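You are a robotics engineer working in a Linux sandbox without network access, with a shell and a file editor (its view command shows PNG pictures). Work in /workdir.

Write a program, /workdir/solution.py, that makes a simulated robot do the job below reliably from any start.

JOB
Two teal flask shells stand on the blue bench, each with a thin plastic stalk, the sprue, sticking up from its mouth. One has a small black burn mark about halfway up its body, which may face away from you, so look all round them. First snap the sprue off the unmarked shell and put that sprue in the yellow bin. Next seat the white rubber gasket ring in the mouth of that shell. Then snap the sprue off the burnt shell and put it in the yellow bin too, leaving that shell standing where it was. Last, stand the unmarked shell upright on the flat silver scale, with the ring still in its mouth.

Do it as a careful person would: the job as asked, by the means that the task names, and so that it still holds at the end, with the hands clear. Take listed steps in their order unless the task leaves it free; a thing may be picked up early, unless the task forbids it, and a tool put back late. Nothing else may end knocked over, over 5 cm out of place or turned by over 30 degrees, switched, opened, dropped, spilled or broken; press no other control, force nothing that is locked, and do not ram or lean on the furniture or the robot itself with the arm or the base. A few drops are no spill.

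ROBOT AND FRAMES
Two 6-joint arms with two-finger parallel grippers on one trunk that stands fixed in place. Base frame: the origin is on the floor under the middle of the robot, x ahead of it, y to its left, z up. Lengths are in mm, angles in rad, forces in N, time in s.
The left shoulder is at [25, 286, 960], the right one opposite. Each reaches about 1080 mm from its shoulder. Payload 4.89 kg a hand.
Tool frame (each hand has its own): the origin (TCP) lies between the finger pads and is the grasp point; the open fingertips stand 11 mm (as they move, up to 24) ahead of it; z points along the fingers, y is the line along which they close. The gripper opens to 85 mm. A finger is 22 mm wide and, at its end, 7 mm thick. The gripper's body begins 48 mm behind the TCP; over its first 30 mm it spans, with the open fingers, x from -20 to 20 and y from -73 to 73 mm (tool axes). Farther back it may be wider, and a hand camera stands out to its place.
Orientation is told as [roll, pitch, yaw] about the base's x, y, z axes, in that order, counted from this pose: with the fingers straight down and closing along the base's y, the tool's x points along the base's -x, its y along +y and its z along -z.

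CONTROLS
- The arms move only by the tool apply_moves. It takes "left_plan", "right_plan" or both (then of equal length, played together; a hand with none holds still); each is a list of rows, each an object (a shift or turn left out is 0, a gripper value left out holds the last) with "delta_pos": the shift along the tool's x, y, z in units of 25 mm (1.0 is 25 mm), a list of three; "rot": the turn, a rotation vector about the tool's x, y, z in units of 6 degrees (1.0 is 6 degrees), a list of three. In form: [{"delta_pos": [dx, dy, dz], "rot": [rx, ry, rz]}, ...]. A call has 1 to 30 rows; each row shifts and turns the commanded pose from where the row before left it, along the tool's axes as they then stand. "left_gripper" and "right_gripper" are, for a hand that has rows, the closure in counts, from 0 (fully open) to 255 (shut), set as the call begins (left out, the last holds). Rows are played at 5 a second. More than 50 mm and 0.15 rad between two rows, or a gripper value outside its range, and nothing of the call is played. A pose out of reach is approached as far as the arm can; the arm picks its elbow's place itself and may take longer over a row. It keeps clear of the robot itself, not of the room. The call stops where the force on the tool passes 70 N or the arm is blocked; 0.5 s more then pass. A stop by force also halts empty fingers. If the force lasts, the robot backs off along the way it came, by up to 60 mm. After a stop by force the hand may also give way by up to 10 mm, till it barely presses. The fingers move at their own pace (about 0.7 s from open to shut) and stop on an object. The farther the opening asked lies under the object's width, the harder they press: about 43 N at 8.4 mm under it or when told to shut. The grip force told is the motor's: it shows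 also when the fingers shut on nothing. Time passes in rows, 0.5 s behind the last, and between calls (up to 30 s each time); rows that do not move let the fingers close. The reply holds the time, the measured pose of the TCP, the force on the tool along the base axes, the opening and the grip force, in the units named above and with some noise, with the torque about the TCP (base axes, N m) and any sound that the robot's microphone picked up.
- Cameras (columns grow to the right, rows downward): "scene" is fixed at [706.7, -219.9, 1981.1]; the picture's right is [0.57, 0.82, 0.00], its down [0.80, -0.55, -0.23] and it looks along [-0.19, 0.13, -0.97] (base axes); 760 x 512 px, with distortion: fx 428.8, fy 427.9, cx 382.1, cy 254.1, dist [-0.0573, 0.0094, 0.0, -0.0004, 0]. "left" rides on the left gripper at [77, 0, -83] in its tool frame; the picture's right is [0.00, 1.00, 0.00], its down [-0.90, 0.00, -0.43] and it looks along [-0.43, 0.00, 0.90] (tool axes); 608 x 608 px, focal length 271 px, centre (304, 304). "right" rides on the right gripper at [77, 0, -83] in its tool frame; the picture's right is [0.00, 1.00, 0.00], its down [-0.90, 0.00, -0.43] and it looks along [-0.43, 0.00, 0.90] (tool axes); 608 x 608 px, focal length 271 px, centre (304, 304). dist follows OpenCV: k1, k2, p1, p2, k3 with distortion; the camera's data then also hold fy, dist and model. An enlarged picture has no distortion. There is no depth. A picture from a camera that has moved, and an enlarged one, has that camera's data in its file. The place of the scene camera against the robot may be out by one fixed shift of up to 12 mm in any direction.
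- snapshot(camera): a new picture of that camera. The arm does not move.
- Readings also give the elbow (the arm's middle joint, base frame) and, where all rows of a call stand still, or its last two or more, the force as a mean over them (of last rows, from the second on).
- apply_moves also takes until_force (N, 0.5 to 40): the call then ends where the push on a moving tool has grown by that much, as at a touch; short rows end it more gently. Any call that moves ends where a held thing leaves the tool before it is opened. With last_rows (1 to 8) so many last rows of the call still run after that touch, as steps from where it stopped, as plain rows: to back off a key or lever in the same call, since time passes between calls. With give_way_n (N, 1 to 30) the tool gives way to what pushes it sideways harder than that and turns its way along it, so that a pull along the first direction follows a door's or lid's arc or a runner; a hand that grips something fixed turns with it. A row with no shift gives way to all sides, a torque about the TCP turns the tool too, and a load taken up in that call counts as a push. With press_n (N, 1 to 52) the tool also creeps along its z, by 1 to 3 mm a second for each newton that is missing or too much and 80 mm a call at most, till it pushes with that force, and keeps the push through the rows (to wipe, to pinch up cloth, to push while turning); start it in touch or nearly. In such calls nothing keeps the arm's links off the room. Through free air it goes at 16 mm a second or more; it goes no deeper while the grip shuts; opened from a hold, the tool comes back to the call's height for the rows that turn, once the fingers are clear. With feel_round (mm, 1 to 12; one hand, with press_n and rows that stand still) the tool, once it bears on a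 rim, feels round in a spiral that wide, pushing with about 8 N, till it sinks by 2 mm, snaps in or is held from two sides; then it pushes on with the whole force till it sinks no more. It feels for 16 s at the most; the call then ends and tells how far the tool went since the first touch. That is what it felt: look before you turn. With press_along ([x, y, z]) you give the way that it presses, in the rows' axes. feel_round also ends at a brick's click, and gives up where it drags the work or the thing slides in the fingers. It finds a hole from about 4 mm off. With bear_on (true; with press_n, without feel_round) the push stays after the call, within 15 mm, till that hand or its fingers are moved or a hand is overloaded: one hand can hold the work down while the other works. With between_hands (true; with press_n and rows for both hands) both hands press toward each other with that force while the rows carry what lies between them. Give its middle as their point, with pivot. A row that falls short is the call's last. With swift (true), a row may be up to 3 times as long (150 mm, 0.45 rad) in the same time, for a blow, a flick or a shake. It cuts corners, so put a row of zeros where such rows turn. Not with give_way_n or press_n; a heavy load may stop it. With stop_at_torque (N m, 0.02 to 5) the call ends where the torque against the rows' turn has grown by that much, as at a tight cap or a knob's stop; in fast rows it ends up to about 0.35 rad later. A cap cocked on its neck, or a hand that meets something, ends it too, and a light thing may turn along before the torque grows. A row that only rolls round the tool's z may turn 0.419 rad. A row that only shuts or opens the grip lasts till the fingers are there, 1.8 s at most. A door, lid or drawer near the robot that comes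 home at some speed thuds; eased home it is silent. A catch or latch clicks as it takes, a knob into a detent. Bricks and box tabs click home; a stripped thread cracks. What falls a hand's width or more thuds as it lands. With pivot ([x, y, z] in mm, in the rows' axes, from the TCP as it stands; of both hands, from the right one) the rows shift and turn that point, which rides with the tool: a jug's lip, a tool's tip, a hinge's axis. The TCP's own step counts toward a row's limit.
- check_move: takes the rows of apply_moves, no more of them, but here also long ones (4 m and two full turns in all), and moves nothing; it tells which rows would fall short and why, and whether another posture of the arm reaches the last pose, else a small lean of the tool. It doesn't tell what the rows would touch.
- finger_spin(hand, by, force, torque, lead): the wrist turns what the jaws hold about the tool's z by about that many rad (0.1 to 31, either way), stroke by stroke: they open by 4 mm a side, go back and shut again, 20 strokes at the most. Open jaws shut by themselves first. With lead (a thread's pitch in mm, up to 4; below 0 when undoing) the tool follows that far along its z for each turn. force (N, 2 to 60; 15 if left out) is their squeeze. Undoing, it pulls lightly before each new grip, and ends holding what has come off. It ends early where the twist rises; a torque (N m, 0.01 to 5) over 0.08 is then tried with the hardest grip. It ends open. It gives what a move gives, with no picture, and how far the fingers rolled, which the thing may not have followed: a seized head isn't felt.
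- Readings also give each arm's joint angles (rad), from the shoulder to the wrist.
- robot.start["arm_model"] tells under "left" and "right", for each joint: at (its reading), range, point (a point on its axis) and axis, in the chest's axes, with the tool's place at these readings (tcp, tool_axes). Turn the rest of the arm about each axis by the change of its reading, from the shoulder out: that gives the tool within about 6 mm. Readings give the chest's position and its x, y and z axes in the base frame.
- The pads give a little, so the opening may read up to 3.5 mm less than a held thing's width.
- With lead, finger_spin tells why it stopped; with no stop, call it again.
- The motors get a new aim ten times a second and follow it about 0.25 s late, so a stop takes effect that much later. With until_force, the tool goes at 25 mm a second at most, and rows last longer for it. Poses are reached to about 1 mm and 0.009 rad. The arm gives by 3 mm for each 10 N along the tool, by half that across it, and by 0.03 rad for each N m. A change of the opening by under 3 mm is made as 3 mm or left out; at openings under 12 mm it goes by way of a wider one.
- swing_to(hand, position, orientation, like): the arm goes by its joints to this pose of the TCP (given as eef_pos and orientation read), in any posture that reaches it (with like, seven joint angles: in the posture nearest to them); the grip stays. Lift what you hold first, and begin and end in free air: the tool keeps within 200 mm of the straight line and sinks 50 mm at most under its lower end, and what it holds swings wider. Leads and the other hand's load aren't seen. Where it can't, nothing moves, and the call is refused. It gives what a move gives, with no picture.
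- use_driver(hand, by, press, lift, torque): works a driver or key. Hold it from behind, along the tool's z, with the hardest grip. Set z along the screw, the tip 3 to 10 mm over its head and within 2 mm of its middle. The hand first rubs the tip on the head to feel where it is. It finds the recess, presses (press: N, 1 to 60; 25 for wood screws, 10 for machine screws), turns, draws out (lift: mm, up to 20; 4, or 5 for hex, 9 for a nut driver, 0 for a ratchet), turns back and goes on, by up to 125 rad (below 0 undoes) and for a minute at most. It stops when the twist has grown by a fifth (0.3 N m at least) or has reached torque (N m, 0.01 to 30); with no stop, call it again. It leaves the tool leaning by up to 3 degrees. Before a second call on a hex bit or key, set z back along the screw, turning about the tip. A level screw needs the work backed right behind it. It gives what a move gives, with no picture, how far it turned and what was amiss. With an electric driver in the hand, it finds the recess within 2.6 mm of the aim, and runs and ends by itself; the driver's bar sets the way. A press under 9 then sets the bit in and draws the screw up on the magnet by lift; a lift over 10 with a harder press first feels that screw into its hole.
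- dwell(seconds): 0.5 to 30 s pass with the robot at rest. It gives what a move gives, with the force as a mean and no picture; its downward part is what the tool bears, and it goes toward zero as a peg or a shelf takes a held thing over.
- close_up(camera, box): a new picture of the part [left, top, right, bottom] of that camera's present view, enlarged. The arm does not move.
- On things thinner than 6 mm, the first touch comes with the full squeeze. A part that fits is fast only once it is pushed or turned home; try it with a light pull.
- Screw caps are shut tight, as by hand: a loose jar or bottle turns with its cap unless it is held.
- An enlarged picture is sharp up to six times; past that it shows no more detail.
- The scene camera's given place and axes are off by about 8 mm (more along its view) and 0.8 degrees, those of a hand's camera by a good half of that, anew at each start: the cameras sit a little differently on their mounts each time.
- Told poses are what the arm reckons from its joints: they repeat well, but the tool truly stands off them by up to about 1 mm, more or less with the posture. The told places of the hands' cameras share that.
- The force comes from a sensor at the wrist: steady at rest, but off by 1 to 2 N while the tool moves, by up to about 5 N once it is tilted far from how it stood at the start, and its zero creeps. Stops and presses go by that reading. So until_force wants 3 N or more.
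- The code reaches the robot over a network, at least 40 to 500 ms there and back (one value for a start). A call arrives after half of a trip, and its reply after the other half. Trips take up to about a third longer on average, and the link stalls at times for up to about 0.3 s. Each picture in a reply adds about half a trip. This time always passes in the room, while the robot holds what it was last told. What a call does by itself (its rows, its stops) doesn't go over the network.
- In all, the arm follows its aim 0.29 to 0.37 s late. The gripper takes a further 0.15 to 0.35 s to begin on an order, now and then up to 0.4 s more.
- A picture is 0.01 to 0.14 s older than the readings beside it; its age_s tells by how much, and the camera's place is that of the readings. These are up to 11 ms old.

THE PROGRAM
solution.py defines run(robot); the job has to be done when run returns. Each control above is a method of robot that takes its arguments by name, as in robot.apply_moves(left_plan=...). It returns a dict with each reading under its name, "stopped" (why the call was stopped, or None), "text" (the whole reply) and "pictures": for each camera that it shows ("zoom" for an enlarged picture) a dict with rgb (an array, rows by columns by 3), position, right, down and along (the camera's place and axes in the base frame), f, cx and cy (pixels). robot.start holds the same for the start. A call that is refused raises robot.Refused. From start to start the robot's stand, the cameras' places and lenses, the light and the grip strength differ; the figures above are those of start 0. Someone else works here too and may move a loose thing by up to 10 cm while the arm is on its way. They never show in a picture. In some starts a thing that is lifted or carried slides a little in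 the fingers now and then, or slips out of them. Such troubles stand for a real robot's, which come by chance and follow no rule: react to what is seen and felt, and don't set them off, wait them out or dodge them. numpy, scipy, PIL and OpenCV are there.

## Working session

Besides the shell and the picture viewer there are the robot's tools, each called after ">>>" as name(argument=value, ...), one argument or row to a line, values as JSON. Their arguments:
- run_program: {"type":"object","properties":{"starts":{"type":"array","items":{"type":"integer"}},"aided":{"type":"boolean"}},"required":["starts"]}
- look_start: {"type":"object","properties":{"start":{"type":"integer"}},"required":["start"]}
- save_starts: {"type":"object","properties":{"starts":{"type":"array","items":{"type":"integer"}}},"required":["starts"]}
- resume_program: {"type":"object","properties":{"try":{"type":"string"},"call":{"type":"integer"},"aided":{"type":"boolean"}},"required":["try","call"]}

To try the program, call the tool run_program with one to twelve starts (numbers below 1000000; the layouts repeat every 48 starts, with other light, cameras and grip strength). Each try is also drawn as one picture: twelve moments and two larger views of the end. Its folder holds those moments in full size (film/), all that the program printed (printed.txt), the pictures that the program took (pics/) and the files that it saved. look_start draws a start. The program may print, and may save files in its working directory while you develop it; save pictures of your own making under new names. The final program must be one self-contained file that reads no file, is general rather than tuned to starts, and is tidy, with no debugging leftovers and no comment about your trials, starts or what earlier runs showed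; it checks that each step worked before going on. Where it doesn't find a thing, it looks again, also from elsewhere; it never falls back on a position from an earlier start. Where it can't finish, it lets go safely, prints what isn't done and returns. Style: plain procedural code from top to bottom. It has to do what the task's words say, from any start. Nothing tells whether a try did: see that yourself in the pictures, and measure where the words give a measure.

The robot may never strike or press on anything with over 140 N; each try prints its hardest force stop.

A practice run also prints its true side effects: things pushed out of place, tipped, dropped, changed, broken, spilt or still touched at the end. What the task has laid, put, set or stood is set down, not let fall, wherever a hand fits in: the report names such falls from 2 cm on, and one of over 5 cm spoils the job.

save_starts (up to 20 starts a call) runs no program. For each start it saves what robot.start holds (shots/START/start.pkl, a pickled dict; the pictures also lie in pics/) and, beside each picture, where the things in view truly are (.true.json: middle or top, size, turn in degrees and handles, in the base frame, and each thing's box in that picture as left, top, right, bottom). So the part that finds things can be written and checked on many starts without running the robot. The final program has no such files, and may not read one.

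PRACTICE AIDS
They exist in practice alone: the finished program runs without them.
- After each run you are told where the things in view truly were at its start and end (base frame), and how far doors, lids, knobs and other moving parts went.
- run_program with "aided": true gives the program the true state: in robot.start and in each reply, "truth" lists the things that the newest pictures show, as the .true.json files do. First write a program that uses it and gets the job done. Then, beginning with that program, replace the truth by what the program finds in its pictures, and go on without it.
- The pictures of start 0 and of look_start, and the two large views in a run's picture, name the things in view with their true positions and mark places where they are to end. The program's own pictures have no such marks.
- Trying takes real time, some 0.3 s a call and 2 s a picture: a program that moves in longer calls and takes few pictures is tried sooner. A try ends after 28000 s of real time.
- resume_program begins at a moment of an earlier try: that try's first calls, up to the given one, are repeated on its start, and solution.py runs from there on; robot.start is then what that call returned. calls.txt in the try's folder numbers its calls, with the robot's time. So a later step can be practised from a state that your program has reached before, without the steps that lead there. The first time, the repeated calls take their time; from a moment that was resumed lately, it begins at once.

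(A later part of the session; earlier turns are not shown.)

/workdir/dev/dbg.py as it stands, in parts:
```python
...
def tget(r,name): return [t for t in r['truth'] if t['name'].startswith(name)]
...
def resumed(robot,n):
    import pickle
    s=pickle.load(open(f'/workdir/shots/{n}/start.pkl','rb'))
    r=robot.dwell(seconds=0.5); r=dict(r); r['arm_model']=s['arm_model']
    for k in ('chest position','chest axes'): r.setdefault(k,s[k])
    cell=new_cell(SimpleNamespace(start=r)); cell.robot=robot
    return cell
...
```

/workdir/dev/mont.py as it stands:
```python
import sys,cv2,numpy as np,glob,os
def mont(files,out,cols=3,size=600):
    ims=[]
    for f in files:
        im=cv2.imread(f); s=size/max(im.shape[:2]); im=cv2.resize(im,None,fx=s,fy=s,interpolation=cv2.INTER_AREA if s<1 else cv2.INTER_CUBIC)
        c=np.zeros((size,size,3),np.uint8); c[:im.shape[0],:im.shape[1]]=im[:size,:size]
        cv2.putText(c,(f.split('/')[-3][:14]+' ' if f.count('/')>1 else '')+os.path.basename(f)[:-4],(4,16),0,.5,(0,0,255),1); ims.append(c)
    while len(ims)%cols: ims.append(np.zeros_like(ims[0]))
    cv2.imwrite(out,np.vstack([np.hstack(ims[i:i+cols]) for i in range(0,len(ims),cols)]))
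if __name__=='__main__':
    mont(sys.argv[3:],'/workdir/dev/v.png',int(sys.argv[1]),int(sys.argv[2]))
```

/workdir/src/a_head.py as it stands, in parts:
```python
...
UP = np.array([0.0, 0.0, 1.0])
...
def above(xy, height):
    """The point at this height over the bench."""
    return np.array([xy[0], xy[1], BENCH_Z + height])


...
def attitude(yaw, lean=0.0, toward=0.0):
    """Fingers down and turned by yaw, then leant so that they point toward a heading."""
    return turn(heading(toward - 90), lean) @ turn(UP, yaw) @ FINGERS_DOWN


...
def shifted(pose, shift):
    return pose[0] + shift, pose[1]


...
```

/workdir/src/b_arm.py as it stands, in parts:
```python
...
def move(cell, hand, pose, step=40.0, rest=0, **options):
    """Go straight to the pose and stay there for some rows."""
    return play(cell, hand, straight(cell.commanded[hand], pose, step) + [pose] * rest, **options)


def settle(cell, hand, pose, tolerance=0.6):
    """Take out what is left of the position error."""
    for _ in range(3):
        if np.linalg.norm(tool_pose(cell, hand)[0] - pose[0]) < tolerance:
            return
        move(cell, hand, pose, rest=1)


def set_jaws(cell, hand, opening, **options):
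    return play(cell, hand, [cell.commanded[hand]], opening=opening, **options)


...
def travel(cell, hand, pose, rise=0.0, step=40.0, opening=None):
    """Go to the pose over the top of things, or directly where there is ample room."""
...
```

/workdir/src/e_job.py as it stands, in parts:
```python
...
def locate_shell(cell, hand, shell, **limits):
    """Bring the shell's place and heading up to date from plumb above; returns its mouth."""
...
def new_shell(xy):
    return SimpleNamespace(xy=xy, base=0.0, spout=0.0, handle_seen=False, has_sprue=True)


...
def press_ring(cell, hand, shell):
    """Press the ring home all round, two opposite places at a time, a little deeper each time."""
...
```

>>> run_program(
  starts=[8,9,11,12,13,14,16,17],
  aided=true,
)

```text
start 8: the program ran to its end; ended at 344 s after 167 calls; force stops 0; side effects: none; picture: runs/021_start8/film.png
truly, at the start (base frame, mm): untrimmed flask shell middle [635.0, 226.0, 903.0], turned -90.0 degrees; sprue middle [635.0, 250.0, 1102.0], turned -90.0 degrees; sample bin middle [630.0, 0.0, 782.0], turned 0.0 degrees; gasket ring middle [700.0, 450.0, 723.0]; shell top [635.0, 250.0, 1067.0], turned -90.0 degrees; flask shell with a black burn mark middle [635.0, -274.0, 903.0], turned -90.0 degrees; sprue middle [635.0, -250.0, 1102.0], turned -90.0 degrees; bench scale middle [890.0, -140.0, 729.0], turned -90.0 degrees
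truly, at the end (base frame, mm): untrimmed flask shell middle [635.0, 226.0, 903.0], turned -91.0 degrees; sprue middle [600.0, -16.0, 727.0], turned 177.0 degrees; sample bin middle [630.0, 0.0, 782.0], turned 0.0 degrees; gasket ring middle [635.0, 251.0, 1071.0]; shell top [636.0, 251.0, 1067.0], turned -91.0 degrees; flask shell with a black burn mark middle [635.0, -275.0, 903.0], turned -90.0 degrees; sprue middle [608.0, 15.0, 734.0], turned 151.0 degrees; bench scale middle [890.0, -140.0, 729.0], turned -90.0 degrees
truly, parts that move: power switch of the foil press turns from 0 (shut) to 90 (open) degrees: 90 at the start, 90 to 90 on the way, 90 at the end; bench scale tare button slides from 0 (shut) to 2 (open) mm: -0 at the start, -0 to -0 on the way, -0 at the end; air valve of the foil press turns from 90 (shut) to 0 (open) degrees: 0 at the start, 0 to 0 on the way, 0 at the end; stamp button of the foil press slides from 0 (shut) to 6 (open) mm: -0 at the start, -0 to -0 on the way, -0 at the end; dwell switch of the foil press turns from 0 (shut) to 90 (open) degrees: 0 at the start, 0 to 0 on the way, 0 at the end; stop button of the foil press slides from 0 (shut) to 6 (open) mm: -0 at the start, -0 to -0 on the way, -0 at the end; heat switch of the foil press turns from 0 (shut) to 90 (open) degrees: 90 at the start, 90 to 90 on the way, 90 at the end
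Stopped because there is no way to carry the shell to the scale: the unmarked shell is not on the scale.
The right hand could not be drawn back.
t 341.1 {'find': 12}

start 9: the program ran to its end; ended at 390 s after 192 calls; force stops 0; side effects: none; picture: runs/021_start9/film.png
truly, at the start (base frame, mm): untrimmed flask shell middle [635.0, 126.0, 903.0], turned -90.0 degrees; sprue middle [635.0, 150.0, 1102.0], turned -90.0 degrees; sample bin middle [630.0, -100.0, 782.0], turned 0.0 degrees; gasket ring middle [700.0, 350.0, 723.0]; shell top [635.0, 150.0, 1067.0], turned -90.0 degrees; flask shell with a black burn mark middle [635.0, -374.0, 903.0], turned -90.0 degrees; sprue middle [635.0, -350.0, 1102.0], turned -90.0 degrees; bench scale middle [890.0, -240.0, 729.0], turned -90.0 degrees
truly, at the end (base frame, mm): untrimmed flask shell middle [887.0, -262.0, 921.0], turned -105.0 degrees; sprue middle [600.0, -117.0, 727.0], turned 175.0 degrees; sample bin middle [630.0, -100.0, 782.0], turned 0.0 degrees; gasket ring middle [894.0, -238.0, 1089.0]; shell top [894.0, -238.0, 1085.0], turned -105.0 degrees; flask shell with a black burn mark middle [635.0, -374.0, 903.0], turned -90.0 degrees; sprue middle [607.0, -69.0, 727.0], turned 77.0 degrees; bench scale middle [890.0, -240.0, 729.0], turned -90.0 degrees
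truly, parts that move: power switch of the foil press turns from 0 (shut) to 90 (open) degrees: 90 at the start, 90 to 90 on the way, 90 at the end; air valve of the foil press turns from 90 (shut) to 0 (open) degrees: 0 at the start, 0 to 0 on the way, 0 at the end; bench scale tare button slides from 0 (shut) to 2 (open) mm: -0 at the start, -0 to -0 on the way, -0 at the end; stamp button of the foil press slides from 0 (shut) to 6 (open) mm: -0 at the start, -0 to -0 on the way, -0 at the end; dwell switch of the foil press turns from 0 (shut) to 90 (open) degrees: 0 at the start, 0 to 0 on the way, 0 at the end; stop button of the foil press slides from 0 (shut) to 6 (open) mm: -0 at the start, -0 to -0 on the way, -0 at the end; heat switch of the foil press turns from 0 (shut) to 90 (open) degrees: 90 at the start, 90 to 90 on the way, 90 at the end
The job is done.
t 390.1 {}

start 11: the program ran to its end; ended at 270 s after 138 calls; force stops 0; side effects: none; picture: runs/021_start11/film.png
truly, at the start (base frame, mm): untrimmed flask shell middle [585.0, 176.0, 903.0], turned -90.0 degrees; sprue middle [585.0, 200.0, 1102.0], turned -90.0 degrees; sample bin middle [580.0, -50.0, 782.0], turned 0.0 degrees; gasket ring middle [650.0, 400.0, 723.0]; shell top [585.0, 200.0, 1067.0], turned -90.0 degrees; flask shell with a black burn mark middle [585.0, -324.0, 903.0], turned -90.0 degrees; sprue middle [585.0, -300.0, 1102.0], turned -90.0 degrees; bench scale middle [840.0, -190.0, 729.0], turned -90.0 degrees
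truly, at the end (base frame, mm): untrimmed flask shell middle [586.0, 177.0, 903.0], turned -89.0 degrees; sprue middle [546.0, -67.0, 727.0], turned 176.0 degrees; sample bin middle [580.0, -50.0, 782.0], turned 0.0 degrees; gasket ring middle [574.0, 206.0, 1080.0]; shell top [586.0, 201.0, 1067.0], turned -89.0 degrees; flask shell with a black burn mark middle [585.0, -324.0, 903.0], turned -90.0 degrees; sprue middle [585.0, -300.0, 1102.0], turned -90.0 degrees; bench scale middle [840.0, -190.0, 729.0], turned -90.0 degrees; air valve of the foil press middle [1053.0, -110.0, 1087.0], turned to 0.0 degrees (shut 90.0, open 0.0); bench scale tare button middle [754.0, -245.0, 739.0], slid to -0.0 (shut 0.0, open 2.0); stop button of the foil press middle [938.0, -20.0, 785.0], slid to -0.0 (shut 0.0, open 6.0)
truly, parts that move: power switch of the foil press turns from 0 (shut) to 90 (open) degrees: 90 at the start, 90 to 90 on the way, 90 at the end; air valve of the foil press turns from 90 (shut) to 0 (open) degrees: 0 at the start, 0 to 0 on the way, 0 at the end; stamp button of the foil press slides from 0 (shut) to 6 (open) mm: -0 at the start, -0 to -0 on the way, -0 at the end; dwell switch of the foil press turns from 0 (shut) to 90 (open) degrees: 0 at the start, 0 to 0 on the way, 0 at the end; stop button of the foil press slides from 0 (shut) to 6 (open) mm: -0 at the start, -0 to -0 on the way, -0 at the end; bench scale tare button slides from 0 (shut) to 2 (open) mm: -0 at the start, -0 to -0 on the way, -0 at the end; heat switch of the foil press turns from 0 (shut) to 90 (open) degrees: 90 at the start, 90 to 90 on the way, 90 at the end; heated die of the foil press slides from 0 (shut) to 56 (open) mm: -0 at the start, -0 to -0 on the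 way, -0 at the end
Stopped because the shell was not found: the ring is not seated; the burnt shell's sprue is not in the bin; the unmarked shell is not on the scale.
The left hand could not be drawn back.
t 269.1 {'snap_sprue': 1, 'carry_shell': 0, 'find_bin': 1, 'find': 9}

start 12: the program ran to its end; ended at 409 s after 201 calls; force stops 0; side effects: none; picture: runs/021_start12/film.png
truly, at the start (base frame, mm): untrimmed flask shell middle [635.0, 176.0, 903.0], turned -90.0 degrees; sprue middle [635.0, 200.0, 1102.0], turned -90.0 degrees; sample bin middle [630.0, -50.0, 782.0], turned 0.0 degrees; gasket ring middle [700.0, 400.0, 723.0]; shell top [635.0, 200.0, 1067.0], turned -90.0 degrees; flask shell with a black burn mark middle [635.0, -324.0, 903.0], turned -90.0 degrees; sprue middle [635.0, -300.0, 1102.0], turned -90.0 degrees; bench scale middle [890.0, -190.0, 729.0], turned -90.0 degrees
truly, at the end (base frame, mm): untrimmed flask shell middle [873.0, -208.0, 921.0], turned -135.0 degrees; sprue middle [595.0, -66.0, 727.0], turned 174.0 degrees; sample bin middle [630.0, -50.0, 782.0], turned 0.0 degrees; gasket ring middle [890.0, -191.0, 1089.0]; shell top [890.0, -191.0, 1085.0], turned -135.0 degrees; flask shell with a black burn mark middle [635.0, -324.0, 903.0], turned -89.0 degrees; sprue middle [613.0, -41.0, 732.0], turned 108.0 degrees; bench scale middle [890.0, -190.0, 729.0], turned -90.0 degrees; air valve of the foil press middle [1103.0, -110.0, 1087.0], turned to 0.0 degrees (shut 90.0, open 0.0)
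truly, parts that move: power switch of the foil press turns from 0 (shut) to 90 (open) degrees: 90 at the start, 90 to 90 on the way, 90 at the end; air valve of the foil press turns from 90 (shut) to 0 (open) degrees: 0 at the start, 0 to 0 on the way, 0 at the end; bench scale tare button slides from 0 (shut) to 2 (open) mm: -0 at the start, -0 to -0 on the way, -0 at the end; stamp button of the foil press slides from 0 (shut) to 6 (open) mm: -0 at the start, -0 to -0 on the way, -0 at the end; dwell switch of the foil press turns from 0 (shut) to 90 (open) degrees: 0 at the start, 0 to 0 on the way, 0 at the end; stop button of the foil press slides from 0 (shut) to 6 (open) mm: -0 at the start, -0 to -0 on the way, -0 at the end; heat switch of the foil press turns from 0 (shut) to 90 (open) degrees: 90 at the start, 90 to 90 on the way, 90 at the end; heated die of the foil press slides from 0 (shut) to 56 (open) mm: -0 at the start, -0 to -0 on the way, -0 at the end
The job is done.
The right hand could not be drawn back.
t 408.1 {'pick_up_ring': 2, 'find': 15}

start 13: the program ran to its end; ended at 365 s after 175 calls; force stops 0; side effects: none; picture: runs/021_start13/film.png
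truly, at the start (base frame, mm): untrimmed flask shell middle [635.0, 226.0, 903.0], turned -90.0 degrees; sprue middle [635.0, 250.0, 1102.0], turned -90.0 degrees; sample bin middle [630.0, 0.0, 782.0], turned 0.0 degrees; gasket ring middle [700.0, 450.0, 723.0]; shell top [635.0, 250.0, 1067.0], turned -90.0 degrees; flask shell with a black burn mark middle [635.0, -274.0, 903.0], turned -90.0 degrees; sprue middle [635.0, -250.0, 1102.0], turned -90.0 degrees; bench scale middle [890.0, -140.0, 729.0], turned -90.0 degrees
truly, at the end (base frame, mm): untrimmed flask shell middle [635.0, 226.0, 903.0], turned -90.0 degrees; sprue middle [597.0, -19.0, 727.0], turned 172.0 degrees; sample bin middle [630.0, 0.0, 782.0], turned 0.0 degrees; gasket ring middle [563.0, 343.0, 723.0]; shell top [635.0, 250.0, 1067.0], turned -90.0 degrees; flask shell with a black burn mark middle [635.0, -274.0, 903.0], turned -90.0 degrees; sprue middle [635.0, -250.0, 1102.0], turned -90.0 degrees; bench scale middle [890.0, -140.0, 729.0], turned -90.0 degrees
truly, parts that move: power switch of the foil press turns from 0 (shut) to 90 (open) degrees: 90 at the start, 90 to 90 on the way, 90 at the end; air valve of the foil press turns from 90 (shut) to 0 (open) degrees: 0 at the start, 0 to 0 on the way, 0 at the end; bench scale tare button slides from 0 (shut) to 2 (open) mm: -0 at the start, -0 to -0 on the way, -0 at the end; stamp button of the foil press slides from 0 (shut) to 6 (open) mm: -0 at the start, -0 to -0 on the way, -0 at the end; dwell switch of the foil press turns from 0 (shut) to 90 (open) degrees: 0 at the start, 0 to 0 on the way, 0 at the end; stop button of the foil press slides from 0 (shut) to 6 (open) mm: -0 at the start, -0 to -0 on the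 way, -0 at the end; heat switch of the foil press turns from 0 (shut) to 90 (open) degrees: 90 at the start, 90 to 90 on the way, 90 at the end
Stopped because the hand cannot stand upright over the ring or the mouth: the ring is not seated; the burnt shell's sprue is not in the bin; the unmarked shell is not on the scale.
t 364.9 {'snap_sprue': 1, 'pick_up_ring': 3, 'press_ring': 2, 'carry_shell': 0, 'find_bin': 1}

start 14: the program ran to its end; ended at 380 s after 183 calls; force stops 0; side effects: none; picture: runs/021_start14/film.png
truly, at the start (base frame, mm): untrimmed flask shell middle [635.0, 126.0, 903.0], turned -90.0 degrees; sprue middle [635.0, 150.0, 1102.0], turned -90.0 degrees; sample bin middle [630.0, -100.0, 782.0], turned 0.0 degrees; gasket ring middle [700.0, 350.0, 723.0]; shell top [635.0, 150.0, 1067.0], turned -90.0 degrees; flask shell with a black burn mark middle [635.0, -374.0, 903.0], turned -90.0 degrees; sprue middle [635.0, -350.0, 1102.0], turned -90.0 degrees; bench scale middle [890.0, -240.0, 729.0], turned -90.0 degrees
truly, at the end (base frame, mm): untrimmed flask shell middle [884.0, -264.0, 921.0], turned -105.0 degrees; sprue middle [601.0, -120.0, 727.0], turned 178.0 degrees; sample bin middle [630.0, -100.0, 782.0], turned 0.0 degrees; gasket ring middle [890.0, -241.0, 1089.0]; shell top [890.0, -241.0, 1085.0], turned -105.0 degrees; flask shell with a black burn mark middle [634.0, -375.0, 903.0], turned -90.0 degrees; sprue middle [601.0, -76.0, 727.0], turned 86.0 degrees; bench scale middle [890.0, -240.0, 729.0], turned -90.0 degrees
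truly, parts that move: power switch of the foil press turns from 0 (shut) to 90 (open) degrees: 90 at the start, 90 to 90 on the way, 90 at the end; air valve of the foil press turns from 90 (shut) to 0 (open) degrees: 0 at the start, 0 to 0 on the way, 0 at the end; bench scale tare button slides from 0 (shut) to 2 (open) mm: -0 at the start, -0 to -0 on the way, -0 at the end; stamp button of the foil press slides from 0 (shut) to 6 (open) mm: -0 at the start, -0 to -0 on the way, -0 at the end; dwell switch of the foil press turns from 0 (shut) to 90 (open) degrees: 0 at the start, 0 to 0 on the way, 0 at the end; stop button of the foil press slides from 0 (shut) to 6 (open) mm: -0 at the start, -0 to -0 on the way, -0 at the end; heat switch of the foil press turns from 0 (shut) to 90 (open) degrees: 90 at the start, 90 to 90 on the way, 90 at the end
The job is done.
t 380.4 {}

start 16: the program ran to its end; ended at 365 s after 181 calls; force stops 0; side effects: none; picture: runs/021_start16/film.png
truly, at the start (base frame, mm): untrimmed flask shell middle [585.0, 176.0, 903.0], turned -90.0 degrees; sprue middle [585.0, 200.0, 1102.0], turned -90.0 degrees; sample bin middle [580.0, -50.0, 782.0], turned 0.0 degrees; gasket ring middle [650.0, 400.0, 723.0]; shell top [585.0, 200.0, 1067.0], turned -90.0 degrees; flask shell with a black burn mark middle [585.0, -324.0, 903.0], turned -90.0 degrees; sprue middle [585.0, -300.0, 1102.0], turned -90.0 degrees; bench scale middle [840.0, -190.0, 729.0], turned -90.0 degrees
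truly, at the end (base frame, mm): untrimmed flask shell middle [841.0, -214.0, 921.0], turned -90.0 degrees; sprue middle [547.0, -69.0, 727.0], turned 177.0 degrees; sample bin middle [580.0, -50.0, 782.0], turned 0.0 degrees; gasket ring middle [841.0, -190.0, 1090.0]; shell top [841.0, -190.0, 1085.0], turned -90.0 degrees; flask shell with a black burn mark middle [585.0, -324.0, 903.0], turned -90.0 degrees; sprue middle [551.0, -41.0, 734.0], turned 121.0 degrees; bench scale middle [840.0, -190.0, 729.0], turned -90.0 degrees
truly, parts that move: power switch of the foil press turns from 0 (shut) to 90 (open) degrees: 90 at the start, 90 to 90 on the way, 90 at the end; air valve of the foil press turns from 90 (shut) to 0 (open) degrees: 0 at the start, 0 to 0 on the way, 0 at the end; stamp button of the foil press slides from 0 (shut) to 6 (open) mm: -0 at the start, -0 to -0 on the way, -0 at the end; dwell switch of the foil press turns from 0 (shut) to 90 (open) degrees: 0 at the start, 0 to 0 on the way, 0 at the end; stop button of the foil press slides from 0 (shut) to 6 (open) mm: -0 at the start, -0 to -0 on the way, -0 at the end; bench scale tare button slides from 0 (shut) to 2 (open) mm: -0 at the start, -0 to -0 on the way, -0 at the end; heat switch of the foil press turns from 0 (shut) to 90 (open) degrees: 90 at the start, 90 to 90 on the way, 90 at the end
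The job is done.
t 365.1 {}

start 17: the program ran to its end; ended at 332 s after 170 calls; force stops 0; side effects: none; picture: runs/021_start17/film.png
truly, at the start (base frame, mm): untrimmed flask shell middle [635.0, 176.0, 903.0], turned -90.0 degrees; sprue middle [635.0, 200.0, 1102.0], turned -90.0 degrees; sample bin middle [630.0, -50.0, 782.0], turned 0.0 degrees; gasket ring middle [700.0, 400.0, 723.0]; shell top [635.0, 200.0, 1067.0], turned -90.0 degrees; flask shell with a black burn mark middle [635.0, -324.0, 903.0], turned -90.0 degrees; sprue middle [635.0, -300.0, 1102.0], turned -90.0 degrees; bench scale middle [890.0, -190.0, 729.0], turned -90.0 degrees
truly, at the end (base frame, mm): untrimmed flask shell middle [636.0, 176.0, 903.0], turned -90.0 degrees; sprue middle [601.0, -70.0, 727.0], turned 178.0 degrees; sample bin middle [630.0, -50.0, 782.0], turned 0.0 degrees; gasket ring middle [635.0, 200.0, 1072.0]; shell top [636.0, 200.0, 1067.0], turned -90.0 degrees; flask shell with a black burn mark middle [634.0, -324.0, 903.0], turned -90.0 degrees; sprue middle [597.0, -37.0, 736.0], turned 117.0 degrees; bench scale middle [890.0, -190.0, 729.0], turned -90.0 degrees
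truly, parts that move: power switch of the foil press turns from 0 (shut) to 90 (open) degrees: 90 at the start, 90 to 90 on the way, 90 at the end; air valve of the foil press turns from 90 (shut) to 0 (open) degrees: 0 at the start, 0 to 0 on the way, 0 at the end; bench scale tare button slides from 0 (shut) to 2 (open) mm: -0 at the start, -0 to -0 on the way, -0 at the end; stamp button of the foil press slides from 0 (shut) to 6 (open) mm: -0 at the start, -0 to -0 on the way, -0 at the end; dwell switch of the foil press turns from 0 (shut) to 90 (open) degrees: 0 at the start, 0 to 0 on the way, 0 at the end; stop button of the foil press slides from 0 (shut) to 6 (open) mm: -0 at the start, -0 to -0 on the way, -0 at the end; heat switch of the foil press turns from 0 (shut) to 90 (open) degrees: 90 at the start, 90 to 90 on the way, 90 at the end
Stopped because there is no way to carry the shell to the scale: the unmarked shell is not on the scale.
The right hand could not be drawn back.
t 329.9 {'find': 12}
```

```bash
cd /workdir && cat > dev/lg.sh <<'EOF'
#!/bin/bash
# lg.sh run from_pattern lines
sed -n "/$2/,\$p" /workdir/runs/$1/log.txt | grep -v -E "burn_area|spout_h|spot_bins|spot_scales|sprue_shows" | sed -E 's/ base=[0-9.]+ spout=[-0-9.]+ handle_seen=True has_sprue=\w+//; s/ \[[-0-9., ]*\] (0.00|18.00|0)\)/)/; s/stopped in row ([0-9]+).*changed.*/touch \1/' | cut -c1-${4:-150} | head -${3:-50}
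EOF
chmod +x dev/lg.sh; echo 11; dev/lg.sh 021_start11 " trim(" 40; echo 12; dev/lg.sh 021_start12 " trim(" 24;  echo 13; dev/lg.sh 021_start13 " trim(" 80
```

```text
11
 145.3 c67 trim({xy=[583.1, 200.0]}) -> None
 149.6 c69 find(left shell 555.00 [583.1, 200.0] 347.00) -> {xy=[583.7, 201.6] yaw=0 score=0.57}
 149.6 c70 measure_mouth(left) -> {xy=[584.3, 201.7] radius=27.11}
 149.6 c70 gasket_fit({xy=[584.3, 201.7] radius=27.11}) -> {cover=0.00 xy=[584.2, 200.2] radius=28.51 misfit=1.19}
 149.6 c70 is_seated({xy=[584.3, 201.7] radius=27.11}) -> False
 149.6 c70 gasket_fit({xy=[584.3, 201.7] radius=27.11}) -> {cover=0.00 xy=[584.2, 200.2] radius=28.51 misfit=1.19}
 154.0 c72 spot_rings(pic ((750.00,0.00),(330.00,720.00))) -> ({xy=[649.5, 394.5] yaw=0 score=0.64})
 158.9 c74 spot_rings(pic ([649.5, 394.5],(335.25,335.25))) -> ({xy=[648.8, 401.2] yaw=0 score=0.65})
 158.9 c74 find(left ring 210.00 None) -> {xy=[648.8, 401.2] yaw=0 score=0.65}
 169.9 c80    truth gasket ring [639.0, 402.0, 751.0] None None
 171.3 c81 ring_on_fingers(pic ([649.7, 401.8, 783.7],M)) -> True
 171.3 c81 pick_up_ring(left None) -> [649.0, 401.1]
 171.3 c82    truth gasket ring [651.0, 201.0, 1161.0] None None
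 176.2 c83 find(left shell 555.00 [584.3, 201.7] 347.00) -> {xy=[583.9, 201.3] yaw=0 score=0.57}
 176.2 c84 measure_mouth(left) -> {xy=[584.3, 201.6] radius=27.09}
 176.2 c85    truth gasket ring [589.0, 210.0, 1078.0] None None
 186.1 c88 !! ['touch 7
 186.1 c88    truth gasket ring [592.0, 213.0, 1074.0] None None
 190.4 c90 touch_down(left ([584.3, 201.6, 1092.0],M) 3) -> True at [583.8, 201.7, 1098.2]
 190.4 c91    truth gasket ring [588.0, 210.0, 1072.0] None None
 192.6 c92 lay_ring(left {xy=[584.3, 201.6]}) -> None
 199.2 c97    truth gasket ring [589.0, 213.0, 1066.0] None None
 200.9 c98    truth untrimmed flask shell [585.0, 176.0, 903.0] -91.0 0
 200.9 c98    truth gasket ring [590.0, 209.0, 1074.0] None None
 201.9 c99    truth gasket ring [591.0, 205.0, 1071.0] None None
 205.0 c100    truth gasket ring [590.0, 205.0, 1066.0] None None
 206.9 c101    truth gasket ring [590.0, 206.0, 1074.0] None None
 208.1 c102    truth gasket ring [584.0, 210.0, 1073.0] None None
 213.5 c105    truth gasket ring [584.0, 212.0, 1063.0] None None
 215.7 c106    truth gasket ring [583.0, 209.0, 1073.0] None None
 216.8 c107    truth gasket ring [577.0, 206.0, 1072.0] None None
 218.8 c108    truth gasket ring [578.0, 207.0, 1064.0] None None
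 220.9 c109    truth gasket ring [578.0, 207.0, 1071.0] None None
 222.1 c110    truth gasket ring [577.0, 198.0, 1070.0] None None
 225.2 c111    truth gasket ring [576.0, 199.0, 1062.0] None None
 227.3 c112    truth untrimmed flask shell [585.0, 177.0, 903.0] -90.0 0
 227.3 c112    truth gasket ring [575.0, 198.0, 1070.0] None None
 228.5 c113    truth gasket ring [576.0, 203.0, 1072.0] None None
 230.4 c114    truth gasket ring [573.0, 204.0, 1061.0] None None
 232.6 c115    truth gasket ring [576.0, 204.0, 1071.0] None None
12
 151.7 c71 trim({xy=[636.6, 199.2]}) -> None
 156.0 c73 find(left shell 555.00 [636.6, 199.2] 347.00) -> {xy=[636.2, 199.8] yaw=0 score=0.65}
 156.0 c74 measure_mouth(left) -> {xy=[636.8, 199.7] radius=26.98}
 156.0 c74 gasket_fit({xy=[636.8, 199.7] radius=26.98}) -> {cover=0.00 xy=[636.9, 199.6] radius=29.62 misfit=1.52}
 156.0 c74 is_seated({xy=[636.8, 199.7] radius=26.98}) -> False
 156.0 c74 gasket_fit({xy=[636.8, 199.7] radius=26.98}) -> {cover=0.00 xy=[636.9, 199.6] radius=29.62 misfit=1.52}
 160.8 c76 spot_rings(pic ((750.00,0.00),(330.00,720.00))) -> ({xy=[711.0, 435.0] yaw=0 score=0.60})
 166.1 c78 spot_rings(pic ([711.0, 435.0],(335.25,335.25))) -> ({xy=[701.2, 399.8] yaw=0 score=0.65})
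 166.1 c78 find(left ring 210.00 None) -> {xy=[701.2, 399.8] yaw=0 score=0.65}
 179.7 c86    truth gasket ring [740.0, 401.0, 724.0] None None
 181.0 c87 ring_on_fingers(pic ([700.9, 400.2, 784.0],M)) -> False
 181.0 c87 pick_up_ring(left None) -> [701.1, 400.4]
 186.2 c89 find(left shell 555.00 [636.8, 199.7] 347.00) -> {xy=[636.4, 200.3] yaw=0 score=0.66}
 186.2 c90 measure_mouth(left) -> {xy=[636.9, 200.3] radius=26.99}
 186.2 c90 gasket_fit({xy=[636.9, 200.3] radius=26.99}) -> {cover=0.00 xy=[637.0, 200.2] radius=29.67 misfit=1.56}
 186.2 c90 is_seated({xy=[636.9, 200.3] radius=26.99}) -> False
 186.2 c90 gasket_fit({xy=[636.9, 200.3] radius=26.99}) -> {cover=0.00 xy=[637.0, 200.2] radius=29.67 misfit=1.56}
 191.2 c92 spot_rings(pic ([701.1, 400.4],(335.25,335.25))) -> ({xy=[739.4, 401.1] yaw=0 score=0.66})
 191.2 c92 find(left ring 210.00 [701.1, 400.4]) -> {xy=[739.4, 401.1] yaw=0 score=0.66}
 200.6 c97    truth gasket ring [739.0, 402.0, 763.0] None None
 202.0 c98 ring_on_fingers(pic ([740.0, 401.8, 783.9],M)) -> True
 202.0 c98 pick_up_ring(left [701.1, 400.4]) -> [739.8, 401.6]
 202.0 c99    truth gasket ring [714.0, 200.0, 1172.0] None None
 207.1 c100 find(left shell 555.00 [636.9, 200.3] 347.00) -> {xy=[636.5, 200.9] yaw=0 score=0.66}
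13
 156.4 c69 trim({xy=[635.5, 249.8]}) -> None
 160.7 c71 find(left shell 555.00 [635.5, 249.8] 347.00) -> {xy=[634.1, 251.4] yaw=0 score=0.65}
 160.7 c72 measure_mouth(left) -> {xy=[634.8, 250.9] radius=27.00}
 160.7 c72 gasket_fit({xy=[634.8, 250.9] radius=27.00}) -> {cover=0.00 xy=[634.7, 250.8] radius=29.44 misfit=2.83}
 160.7 c72 is_seated({xy=[634.8, 250.9] radius=27.00}) -> False
 160.7 c72 gasket_fit({xy=[634.8, 250.9] radius=27.00}) -> {cover=0.00 xy=[634.7, 250.8] radius=29.44 misfit=2.83}
 165.6 c74 spot_rings(pic ((750.00,0.00),(330.00,720.00))) -> ({xy=[706.5, 451.5] yaw=0 score=0.61})
 171.1 c76 spot_rings(pic ([706.5, 451.5],(335.25,335.25))) -> ({xy=[699.8, 450.8] yaw=0 score=0.66})
 171.1 c76 find(left ring 210.00 None) -> {xy=[699.8, 450.8] yaw=0 score=0.66}
 183.8 c83    truth gasket ring [701.0, 450.0, 762.0] None None
 185.2 c84 ring_on_fingers(pic ([700.5, 450.7, 783.4],M)) -> True
 185.2 c84 pick_up_ring(left None) -> [699.6, 450.6]
 185.2 c85    truth gasket ring [650.0, 446.0, 723.0] None None
 190.5 c86 find(left shell 555.00 [634.8, 250.9] 347.00) -> {xy=[634.4, 251.5] yaw=0 score=0.66}
 190.5 c87 measure_mouth(left) -> {xy=[634.8, 250.6] radius=27.00}
 203.2 c91 touch_down(left ([634.8, 250.6, 1092.0],M) 3) -> False at [635.2, 251.0, 1092.3]
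 206.1 c93 lay_ring(left {xy=[634.8, 250.6]}) -> None
 252.3 c117 press_ring(left {xy=[634.8, 250.6]}) -> None
 254.6 c119 find(left shell 555.00 [634.8, 250.6] 347.00) -> {xy=[634.4, 252.2] yaw=0 score=0.65}
 254.6 c120 measure_mouth(left) -> {xy=[635.3, 251.2] radius=27.01}
 254.6 c120 gasket_fit({xy=[635.3, 251.2] radius=27.01}) -> {cover=0.00 xy=[635.8, 251.3] radius=29.21 misfit=2.68}
 254.6 c120 is_seated({xy=[635.3, 251.2] radius=27.01}) -> False
 254.6 c120 gasket_fit({xy=[635.3, 251.2] radius=27.01}) -> {cover=0.00 xy=[635.8, 251.3] radius=29.21 misfit=2.68}
 260.8 c122 spot_rings(pic ([699.6, 450.6],(335.25,335.25))) -> ({xy=[649.3, 446.8] yaw=0 score=0.66})
 260.8 c122 find(left ring 210.00 [699.6, 450.6]) -> {xy=[649.3, 446.8] yaw=0 score=0.66}
 271.3 c127    truth gasket ring [648.0, 448.0, 758.0] None None
 272.7 c128 ring_on_fingers(pic ([649.1, 447.4, 783.6],M)) -> True
 272.7 c128 pick_up_ring(left [699.6, 450.6]) -> [648.9, 446.8]
 272.7 c129    truth gasket ring [702.0, 211.0, 1165.0] None None
 278.2 c130 find(left shell 555.00 [635.3, 251.2] 347.00) -> {xy=[633.9, 251.8] yaw=0 score=0.63}
 278.2 c131 measure_mouth(left) -> {xy=[634.8, 251.0] radius=26.98}
 278.2 c132    truth gasket ring [563.0, 343.0, 723.0] None None
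 291.3 c138 !! ['touch 7
 296.4 c140 touch_down(left ([634.8, 251.0, 1092.0],M) 3) -> True at [635.3, 251.4, 1092.3]
 299.2 c142 lay_ring(left {xy=[634.8, 251.0]}) -> None
 340.0 c163 press_ring(left {xy=[634.8, 251.0]}) -> None
 342.3 c165 find(left shell 555.00 [634.8, 251.0] 347.00) -> {xy=[635.4, 252.6] yaw=0 score=0.65}
 342.3 c166 measure_mouth(left) -> {xy=[634.9, 250.9] radius=26.97}
 342.3 c166 gasket_fit({xy=[634.9, 250.9] radius=26.97}) -> {cover=0.00 xy=[635.6, 248.5] radius=28.96 misfit=2.40}
 342.3 c166 is_seated({xy=[634.9, 250.9] radius=26.97}) -> False
 342.3 c166 gasket_fit({xy=[634.9, 250.9] radius=26.97}) -> {cover=0.00 xy=[635.6, 248.5] radius=28.96 misfit=2.40}
 347.6 c168 spot_rings(pic ([648.9, 446.8],(335.25,335.25))) -> ()
 351.9 c170 spot_rings(pic ((750.00,0.00),(330.00,720.00))) -> ({xy=[570.0, 343.5] yaw=0 score=0.53})
 357.8 c172 spot_rings(pic ([570.0, 343.5],(335.25,335.25))) -> ({xy=[561.8, 344.2] yaw=0 score=0.63})
 357.8 c172 find(left ring 210.00 [648.9, 446.8]) -> {xy=[561.8, 344.2] yaw=0 score=0.63}
 357.8 c173 pick_up_ring RAISED CannotFinish('the hand cannot stand upright over the ring or the mouth')
```

```bash
cd /workdir && ls dev runs | tr '\n' ' '; grep -l -i "wall" dev/e*.py runs/*/solution.py | tr '\n' ' '; for r in 009 010 011 012; do echo "== $r"; sed -n '/^def run/,$p' runs/${r}_start0/solution.py | cut -c1-170 | head -22; done 2>/dev/null | head -90; python3 dev/mont.py 4 450 runs/021_start11/pics/$(ls runs/021_start11/pics | grep left.png | sed -n '9p') $(ls runs/021_start11/pics/*_left.png | sed -n '10,12p') $(ls runs/021_start13/pics/*_left.png | sed -n '10,11p;14,15p')
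```

```text
dev: data.py dbg.py e1.py e10.py e11.py e12.py e13.py e14.py e2.py e3.py e4.py e5.py e6.py e7.py e8.py e9.py kin.py last.sh lg.sh lib0.py m0.png m1.png m2.png m3.png mont.py pick.py rect.py side.py t1.py t2.py t3.py t4.py trace.py v.png v1.py v2.py v3.py v4.py v5.py  runs: 002_start1 004_start0 005_start0 006_start0 007_start0 008_start0 009_start0 010_start0 011_start0 011_start10 011_start15 011_start20 011_start25 011_start5 013_start0 014_start0 015_start0 016_start0 017_start1 017_start3 018_start1 018_start2 018_start3 018_start4 018_start6 018_start7 019_start0 020_start0 021_start11 021_start12 021_start13 021_start14 021_start16 021_start17 021_start8 021_start9 runs/009_start0/solution.py runs/010_start0/solution.py runs/011_start0/solution.py runs/011_start10/solution.py runs/011_start15/solution.py runs/011_start20/solution.py runs/011_start25/solution.py runs/011_start5/solution.py runs/013_start0/solution.py runs/014_start0/solution.py runs/015_start0/solution.py runs/016_start0/solution.py runs/017_start1/solution.py runs/017_start3/solution.py runs/018_start1/solution.py runs/018_start2/solution.py runs/018_start3/solution.py runs/018_start4/solution.py runs/018_start6/solution.py runs/018_start7/solution.py runs/019_start0/solution.py runs/020_start0/solution.py runs/021_start11/solution.py runs/021_start12/solution.py runs/021_start13/solution.py runs/021_start14/solution.py runs/021_start16/solution.py runs/021_start17/solution.py runs/021_start8/solution.py runs/021_start9/solution.py == 009
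def run(robot):
    cell=new_cell(robot); st=robot.start
    A=SimpleNamespace(xy=np.array(tget(st,'untri')[0]['centre'][:2])+[0,24],spout=90,has_sprue=True)
    B=SimpleNamespace(xy=np.array(tget(st,'flask')[0]['centre'][:2])+[0,24],spout=90,has_sprue=True)
    cell.shells=[A,B]; cell.bin=SimpleNamespace(xy=np.array(tget(st,'sample')[0]['centre'][:2]),yaw=90)
    ring=np.array(tget(st,'gasket r')[0]['centre'][:2]); scale=np.array(tget(st,'bench sc')[0]['centre'][:2])
    def snap(h,S,yaw):
        take_turn(cell,h)
        g=(above(S.xy,420),attitude(yaw))
        travel(cell,h,shifted(g,40*UP),opening=30); settle(cell,h,shifted(g,40*UP))
        move(cell,h,g,step=20); set_jaws(cell,h,0); f0=steady_force(cell,h); show(cell,h,'grip')
        p=shifted(cell.commanded[h],-4*UP); move(cell,h,p,rest=2,in_touch=True); show(cell,h,'press')
        for a in (1,2,3,4,6,8):
            t,_=move(cell,h,swung(p,above(S.xy,340),heading(90),a),rest=2,in_touch=True); show(cell,h,f'bend{a}')
            if 'pop' in t: break
        else: raise CannotFinish('no pop')
        move(cell,h,shifted(g,12*UP),rest=2); show(cell,h,'lift'); tr(robot.snapshot(camera=h))
        S.has_sprue=False
        opts=[]
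        for along,across,yaw,lean,toward in itertools.product((-30,0,30),(-15,0,15),(0,180),(0,10,20),(-90,-60,-30,30,60,90)):
            if lean==0 and toward!=90: continue
            R=attitude(yaw,lean,toward); opts.append(((above(cell.bin.xy+[across,along],4)-R[:,2]*78,R),lean*.2+abs(across)*.1+abs(along)*.03+yaw*.01))
== 010
def run(robot):
    cell=new_cell(robot); st=robot.start
    A=SimpleNamespace(xy=np.array(tget(st,'untri')[0]['centre'][:2])+[0,24],spout=90,has_sprue=True)
    B=SimpleNamespace(xy=np.array(tget(st,'flask')[0]['centre'][:2])+[0,24],spout=90,has_sprue=True)
    cell.shells=[A,B]
    def snap(h,S,yaw,axis,press,height):
        cell.parked=set(HANDS)
        g=(above(S.xy,height),attitude(yaw))
        travel(cell,h,shifted(g,60*UP),opening=30); settle(cell,h,shifted(g,60*UP))
        move(cell,h,g,step=20); set_jaws(cell,h,0); f0=steady_force(cell,h); show(cell,h,'grip')
        p=shifted(cell.commanded[h],-press*UP)
        for a in (1,2,3,4,5,6,8,10,13):
            t,_=move(cell,h,swung(p,above(S.xy,344-press),heading(axis),a),rest=2,in_touch=True); show(cell,h,f'bend{a}')
            if 'pop' in t: break
        tr(robot.snapshot(camera=h),('untri','flask','sprue'))
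    snap('left',A,90,90,0,400)
    snap('right',B,0,0,0,400)
== 011
def run(robot):
    cell=new_cell(robot); st=robot.start
    n=which_start(st)
    A=SimpleNamespace(xy=np.array(tget(st,'untri')[0]['centre'][:2])+[0,24],spout=90,has_sprue=True)
    B=SimpleNamespace(xy=np.array(tget(st,'flask')[0]['centre'][:2])+[0,24],spout=90,has_sprue=True)
    cell.shells=[A,B]
    h='left'; g=(above(A.xy,402),attitude(90,15,-90))
    travel(cell,h,(above(A.xy+[0,80],520),g[1]),opening=30)
    hold=(above(A.xy-[0,118],258),attitude(90,22,90))
    travel(cell,'right',shifted(hold,-70*hold[1][:,2]),opening=55); move(cell,'right',hold,step=20); settle(cell,'right',hold); set_jaws(cell,'right',0); show(cell,'right
    move(cell,h,shifted(g,60*UP)); settle(cell,h,shifted(g,60*UP))
    move(cell,h,g,step=20); settle(cell,h,g); set_jaws(cell,h,0); f0=steady_force(cell,h),np.array(cell.reading['left_wrist_torque']); show(cell,h,'grip')
    p=cell.commanded[h]; piv=above(A.xy,344)
    kind={0:'pull',5:'bend+x',10:'bend-x',15:'twist',20:'bend-y',25:'shear'}[n]; print(kind)
    for a in (1,2,3,4,5,6,8,10,13,16):
        q={'pull':shifted(p,a*1.5*UP),'bend+x':swung(p,piv,heading(90),a*.7),'bend-x':swung(p,piv,heading(90),-a*.7),'twist':swung(p,piv,UP,a*2),'bend-y':swung(p,piv,head
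        t,_=move(cell,h,q,rest=3,in_touch=True); brief(cell,f'{a}',f0)
        if 'pop' in t: break
    tr(robot.snapshot(camera=h),('untri','sprue'))
== 012
```

View /workdir/dev/v.png

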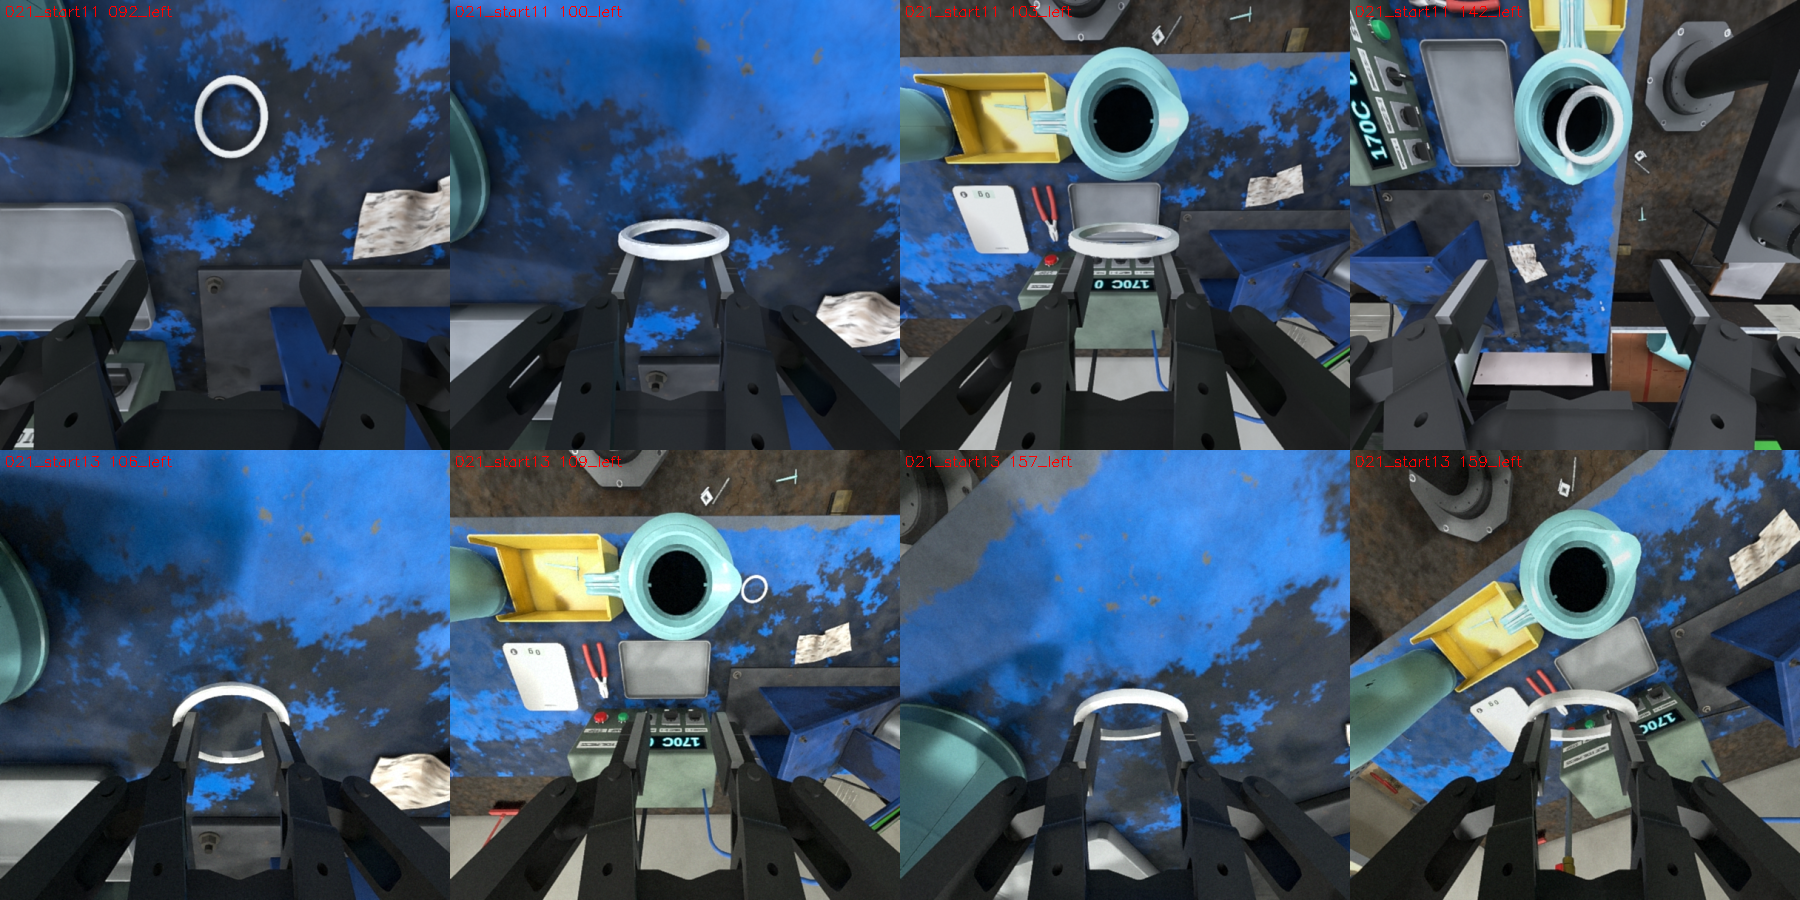

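```bash
cd /workdir && cat > dev/e15.py <<'EOF'

def run(robot):
    cell=resumed(robot,11); h='left'
    A=new_shell(np.array([585.,200])); A.spout=90; A.has_sprue=False; cell.shells=[A]; cell.parked={'right'}
    def rz(tag,zoom=True):
        r=robot.snapshot(camera=h); t=tget(r,'gasket r')
        print(tag,t and (t[0]['centre'],t[0].get('corners'),t[0]['top_z']),cell.reading[h+'_eef_pos'],'w',cell.reading[h+'_gripper_width'],cell.reading[h+'_grip_force'],cell.reading[h+'_ft_force'],cell.reading['stopped'] and cell.reading['stopped'][:80])
    ring=np.array([650.,400]); R=attitude(0); W=28.6
    g=(above(ring+[0,W],24.5),R)
    travel(cell,h,shifted(g,30*UP),rise=30,opening=24); settle(cell,h,shifted(g,30*UP)); move(cell,h,g,step=10,rest=1,until_force=6); rz('down')
    set_jaws(cell,h,0); rz('shut')
    move(cell,h,shifted(g,40*UP),step=15); rz('lift')
    m=(above(A.xy+[0,W],24.5+358),R)
    travel(cell,h,shifted(m,35*UP),step=25); settle(cell,h,shifted(m,35*UP)); rz('over')
    move(cell,h,shifted(m,15*UP),step=8); rz('near')
    move(cell,h,shifted(m,-6*UP),step=2,until_force=3); rz('touch')
    set_jaws(cell,h,16); rz('open')
    move(cell,h,shifted(m,25*UP),step=10); rz('up')
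    press_ring(cell,h,A); m=locate_shell(cell,h,A); rz('seated')
EOF
cat src/a_head.py src/b_arm.py src/c_look.py src/d_find.py src/e_job.py dev/dbg.py dev/e15.py > solution.py
```

```text
(no output)
```

>>> resume_program(
  try="runs/021_start11",
  call=75,
  aided=true,
)

```text
start 11: the program crashed; ended at 230 s after 45 calls; force stops 0; side effects: ring on the floor; picture: runs/022_start11/film.png
truly, at the start (base frame, mm): untrimmed flask shell middle [585.0, 176.0, 903.0], turned -90.0 degrees; sprue middle [585.0, 200.0, 1102.0], turned -90.0 degrees; sample bin middle [580.0, -50.0, 782.0], turned 0.0 degrees; gasket ring middle [650.0, 400.0, 723.0]; shell top [585.0, 200.0, 1067.0], turned -90.0 degrees; flask shell with a black burn mark middle [585.0, -324.0, 903.0], turned -90.0 degrees; sprue middle [585.0, -300.0, 1102.0], turned -90.0 degrees; bench scale middle [840.0, -190.0, 729.0], turned -90.0 degrees
truly, at the end (base frame, mm): untrimmed flask shell middle [585.0, 176.0, 903.0], turned -90.0 degrees; sprue middle [546.0, -67.0, 727.0], turned 176.0 degrees; sample bin middle [580.0, -50.0, 782.0], turned 0.0 degrees; gasket ring middle [247.0, 92.0, 3.0]; shell top [585.0, 200.0, 1067.0], turned -90.0 degrees; flask shell with a black burn mark middle [585.0, -324.0, 903.0], turned -90.0 degrees; sprue middle [585.0, -300.0, 1102.0], turned -90.0 degrees; bench scale middle [840.0, -190.0, 729.0], turned -90.0 degrees
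truly, parts that move: power switch of the foil press turns from 0 (shut) to 90 (open) degrees: 90 at the start, 90 to 90 on the way, 90 at the end; air valve of the foil press turns from 90 (shut) to 0 (open) degrees: 0 at the start, 0 to 0 on the way, 0 at the end; stamp button of the foil press slides from 0 (shut) to 6 (open) mm: -0 at the start, -0 to -0 on the way, -0 at the end; dwell switch of the foil press turns from 0 (shut) to 90 (open) degrees: 0 at the start, 0 to 0 on the way, 0 at the end; stop button of the foil press slides from 0 (shut) to 6 (open) mm: -0 at the start, -0 to -0 on the way, -0 at the end; bench scale tare button slides from 0 (shut) to 2 (open) mm: -0 at the start, -0 to -0 on the way, -0 at the end; heat switch of the foil press turns from 0 (shut) to 90 (open) degrees: 90 at the start, 90 to 90 on the way, 90 at the end; heated die of the foil press slides from 0 (shut) to 56 (open) mm: -0 at the start, -0 to -0 on the way, -0 at the end
79.0, 413.0, 723.0], [637.0, 428.0, 724.0], [622.0, 386.0, 723.0], [664.0, 371.0, 723.0]], 727.0) [650.0, 428.5, 744.9] w 24.0 0.0 [0.4, -0.6, 0.0] None
shut ([650.0, 402.0, 724.0], [[674.0, 382.0, 723.0], [671.0, 426.0, 724.0], [629.0, 426.0, 724.0], [626.0, 382.0, 723.0]], 728.0) [650.1, 428.5, 745.4] w 2.4 42.6 [0.3, -0.4, 1.6] None
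lift ([650.0, 404.0, 753.0], [[674.0, 384.0, 747.0], [671.0, 426.0, 762.0], [629.0, 426.0, 762.0], [627.0, 385.0, 747.0]], 766.0) [650.3, 428.8, 783.5] w 2.4 42.8 [0.3, -0.7, -0.2] None
over ([586.0, 204.0, 1106.0], [[611.0, 186.0, 1101.0], [611.0, 223.0, 1116.0], [564.0, 226.0, 1116.0], [560.0, 188.0, 1102.0]], 1120.0) [585.2, 228.5, 1137.2] w 2.4 42.4 [0.2, -0.1, 0.4] None
near ([586.0, 204.0, 1087.0], [[611.0, 186.0, 1082.0], [611.0, 223.0, 1097.0], [564.0, 226.0, 1097.0], [560.0, 188.0, 1082.0]], 1101.0) [585.0, 228.4, 1118.1] w 2.4 42.6 [0.7, -0.3, 0.1] None
touch ([586.0, 203.0, 1080.0], [[610.0, 184.0, 1075.0], [611.0, 223.0, 1088.0], [564.0, 226.0, 1088.0], [562.0, 184.0, 1073.0]], 1091.0) [585.4, 228.3, 1108.6] w 2.4 42.9 [0.2, -0.4, 0.9] stopped in row 7 (left hand): the force on the tool changed by as much as was as
open ([586.0, 200.0, 1081.0], [[609.0, 181.0, 1078.0], [611.0, 219.0, 1089.0], [560.0, 219.0, 1088.0], [562.0, 181.0, 1076.0]], 1092.0) [585.4, 228.3, 1108.7] w 16.3 0.0 [0.3, -0.3, 1.2] None
up ([584.0, 199.0, 1099.0], [[610.0, 181.0, 1094.0], [609.0, 218.0, 1105.0], [559.0, 218.0, 1105.0], [562.0, 177.0, 1093.0]], 1109.0) [584.1, 228.5, 1127.3] w 16.3 0.0 [1.1, 0.0, -0.6] None
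Traceback (most recent call last):
  File "solution.py", line 1230, in run
    press_ring(cell,h,A); m=locate_shell(cell,h,A); rz('seated')
                            ~~~~~~~~~~~~^^^^^^^^^^
  File "solution.py", line 752, in locate_shell
    mouth = measure_mouth(cell, hand, found.xy, shell.base)
  File "solution.py", line 731, in measure_mouth
    zoom = take_picture(cell, hand, circle(above(xy, base + SEAT_H), 55))
  File "solution.py", line 434, in take_picture
    camera = hand_camera(cell, hand, pose)
  File "solution.py", line 424, in hand_camera
    return {**cell.robot.start["pictures"][hand], "position": pose[0] + pose[1] @ CAMERA_IN_TOOL,
              ~~~~~~~~~~~~~~~~~~~~~~~~~~~~^^^^^^
KeyError: 'left'
```

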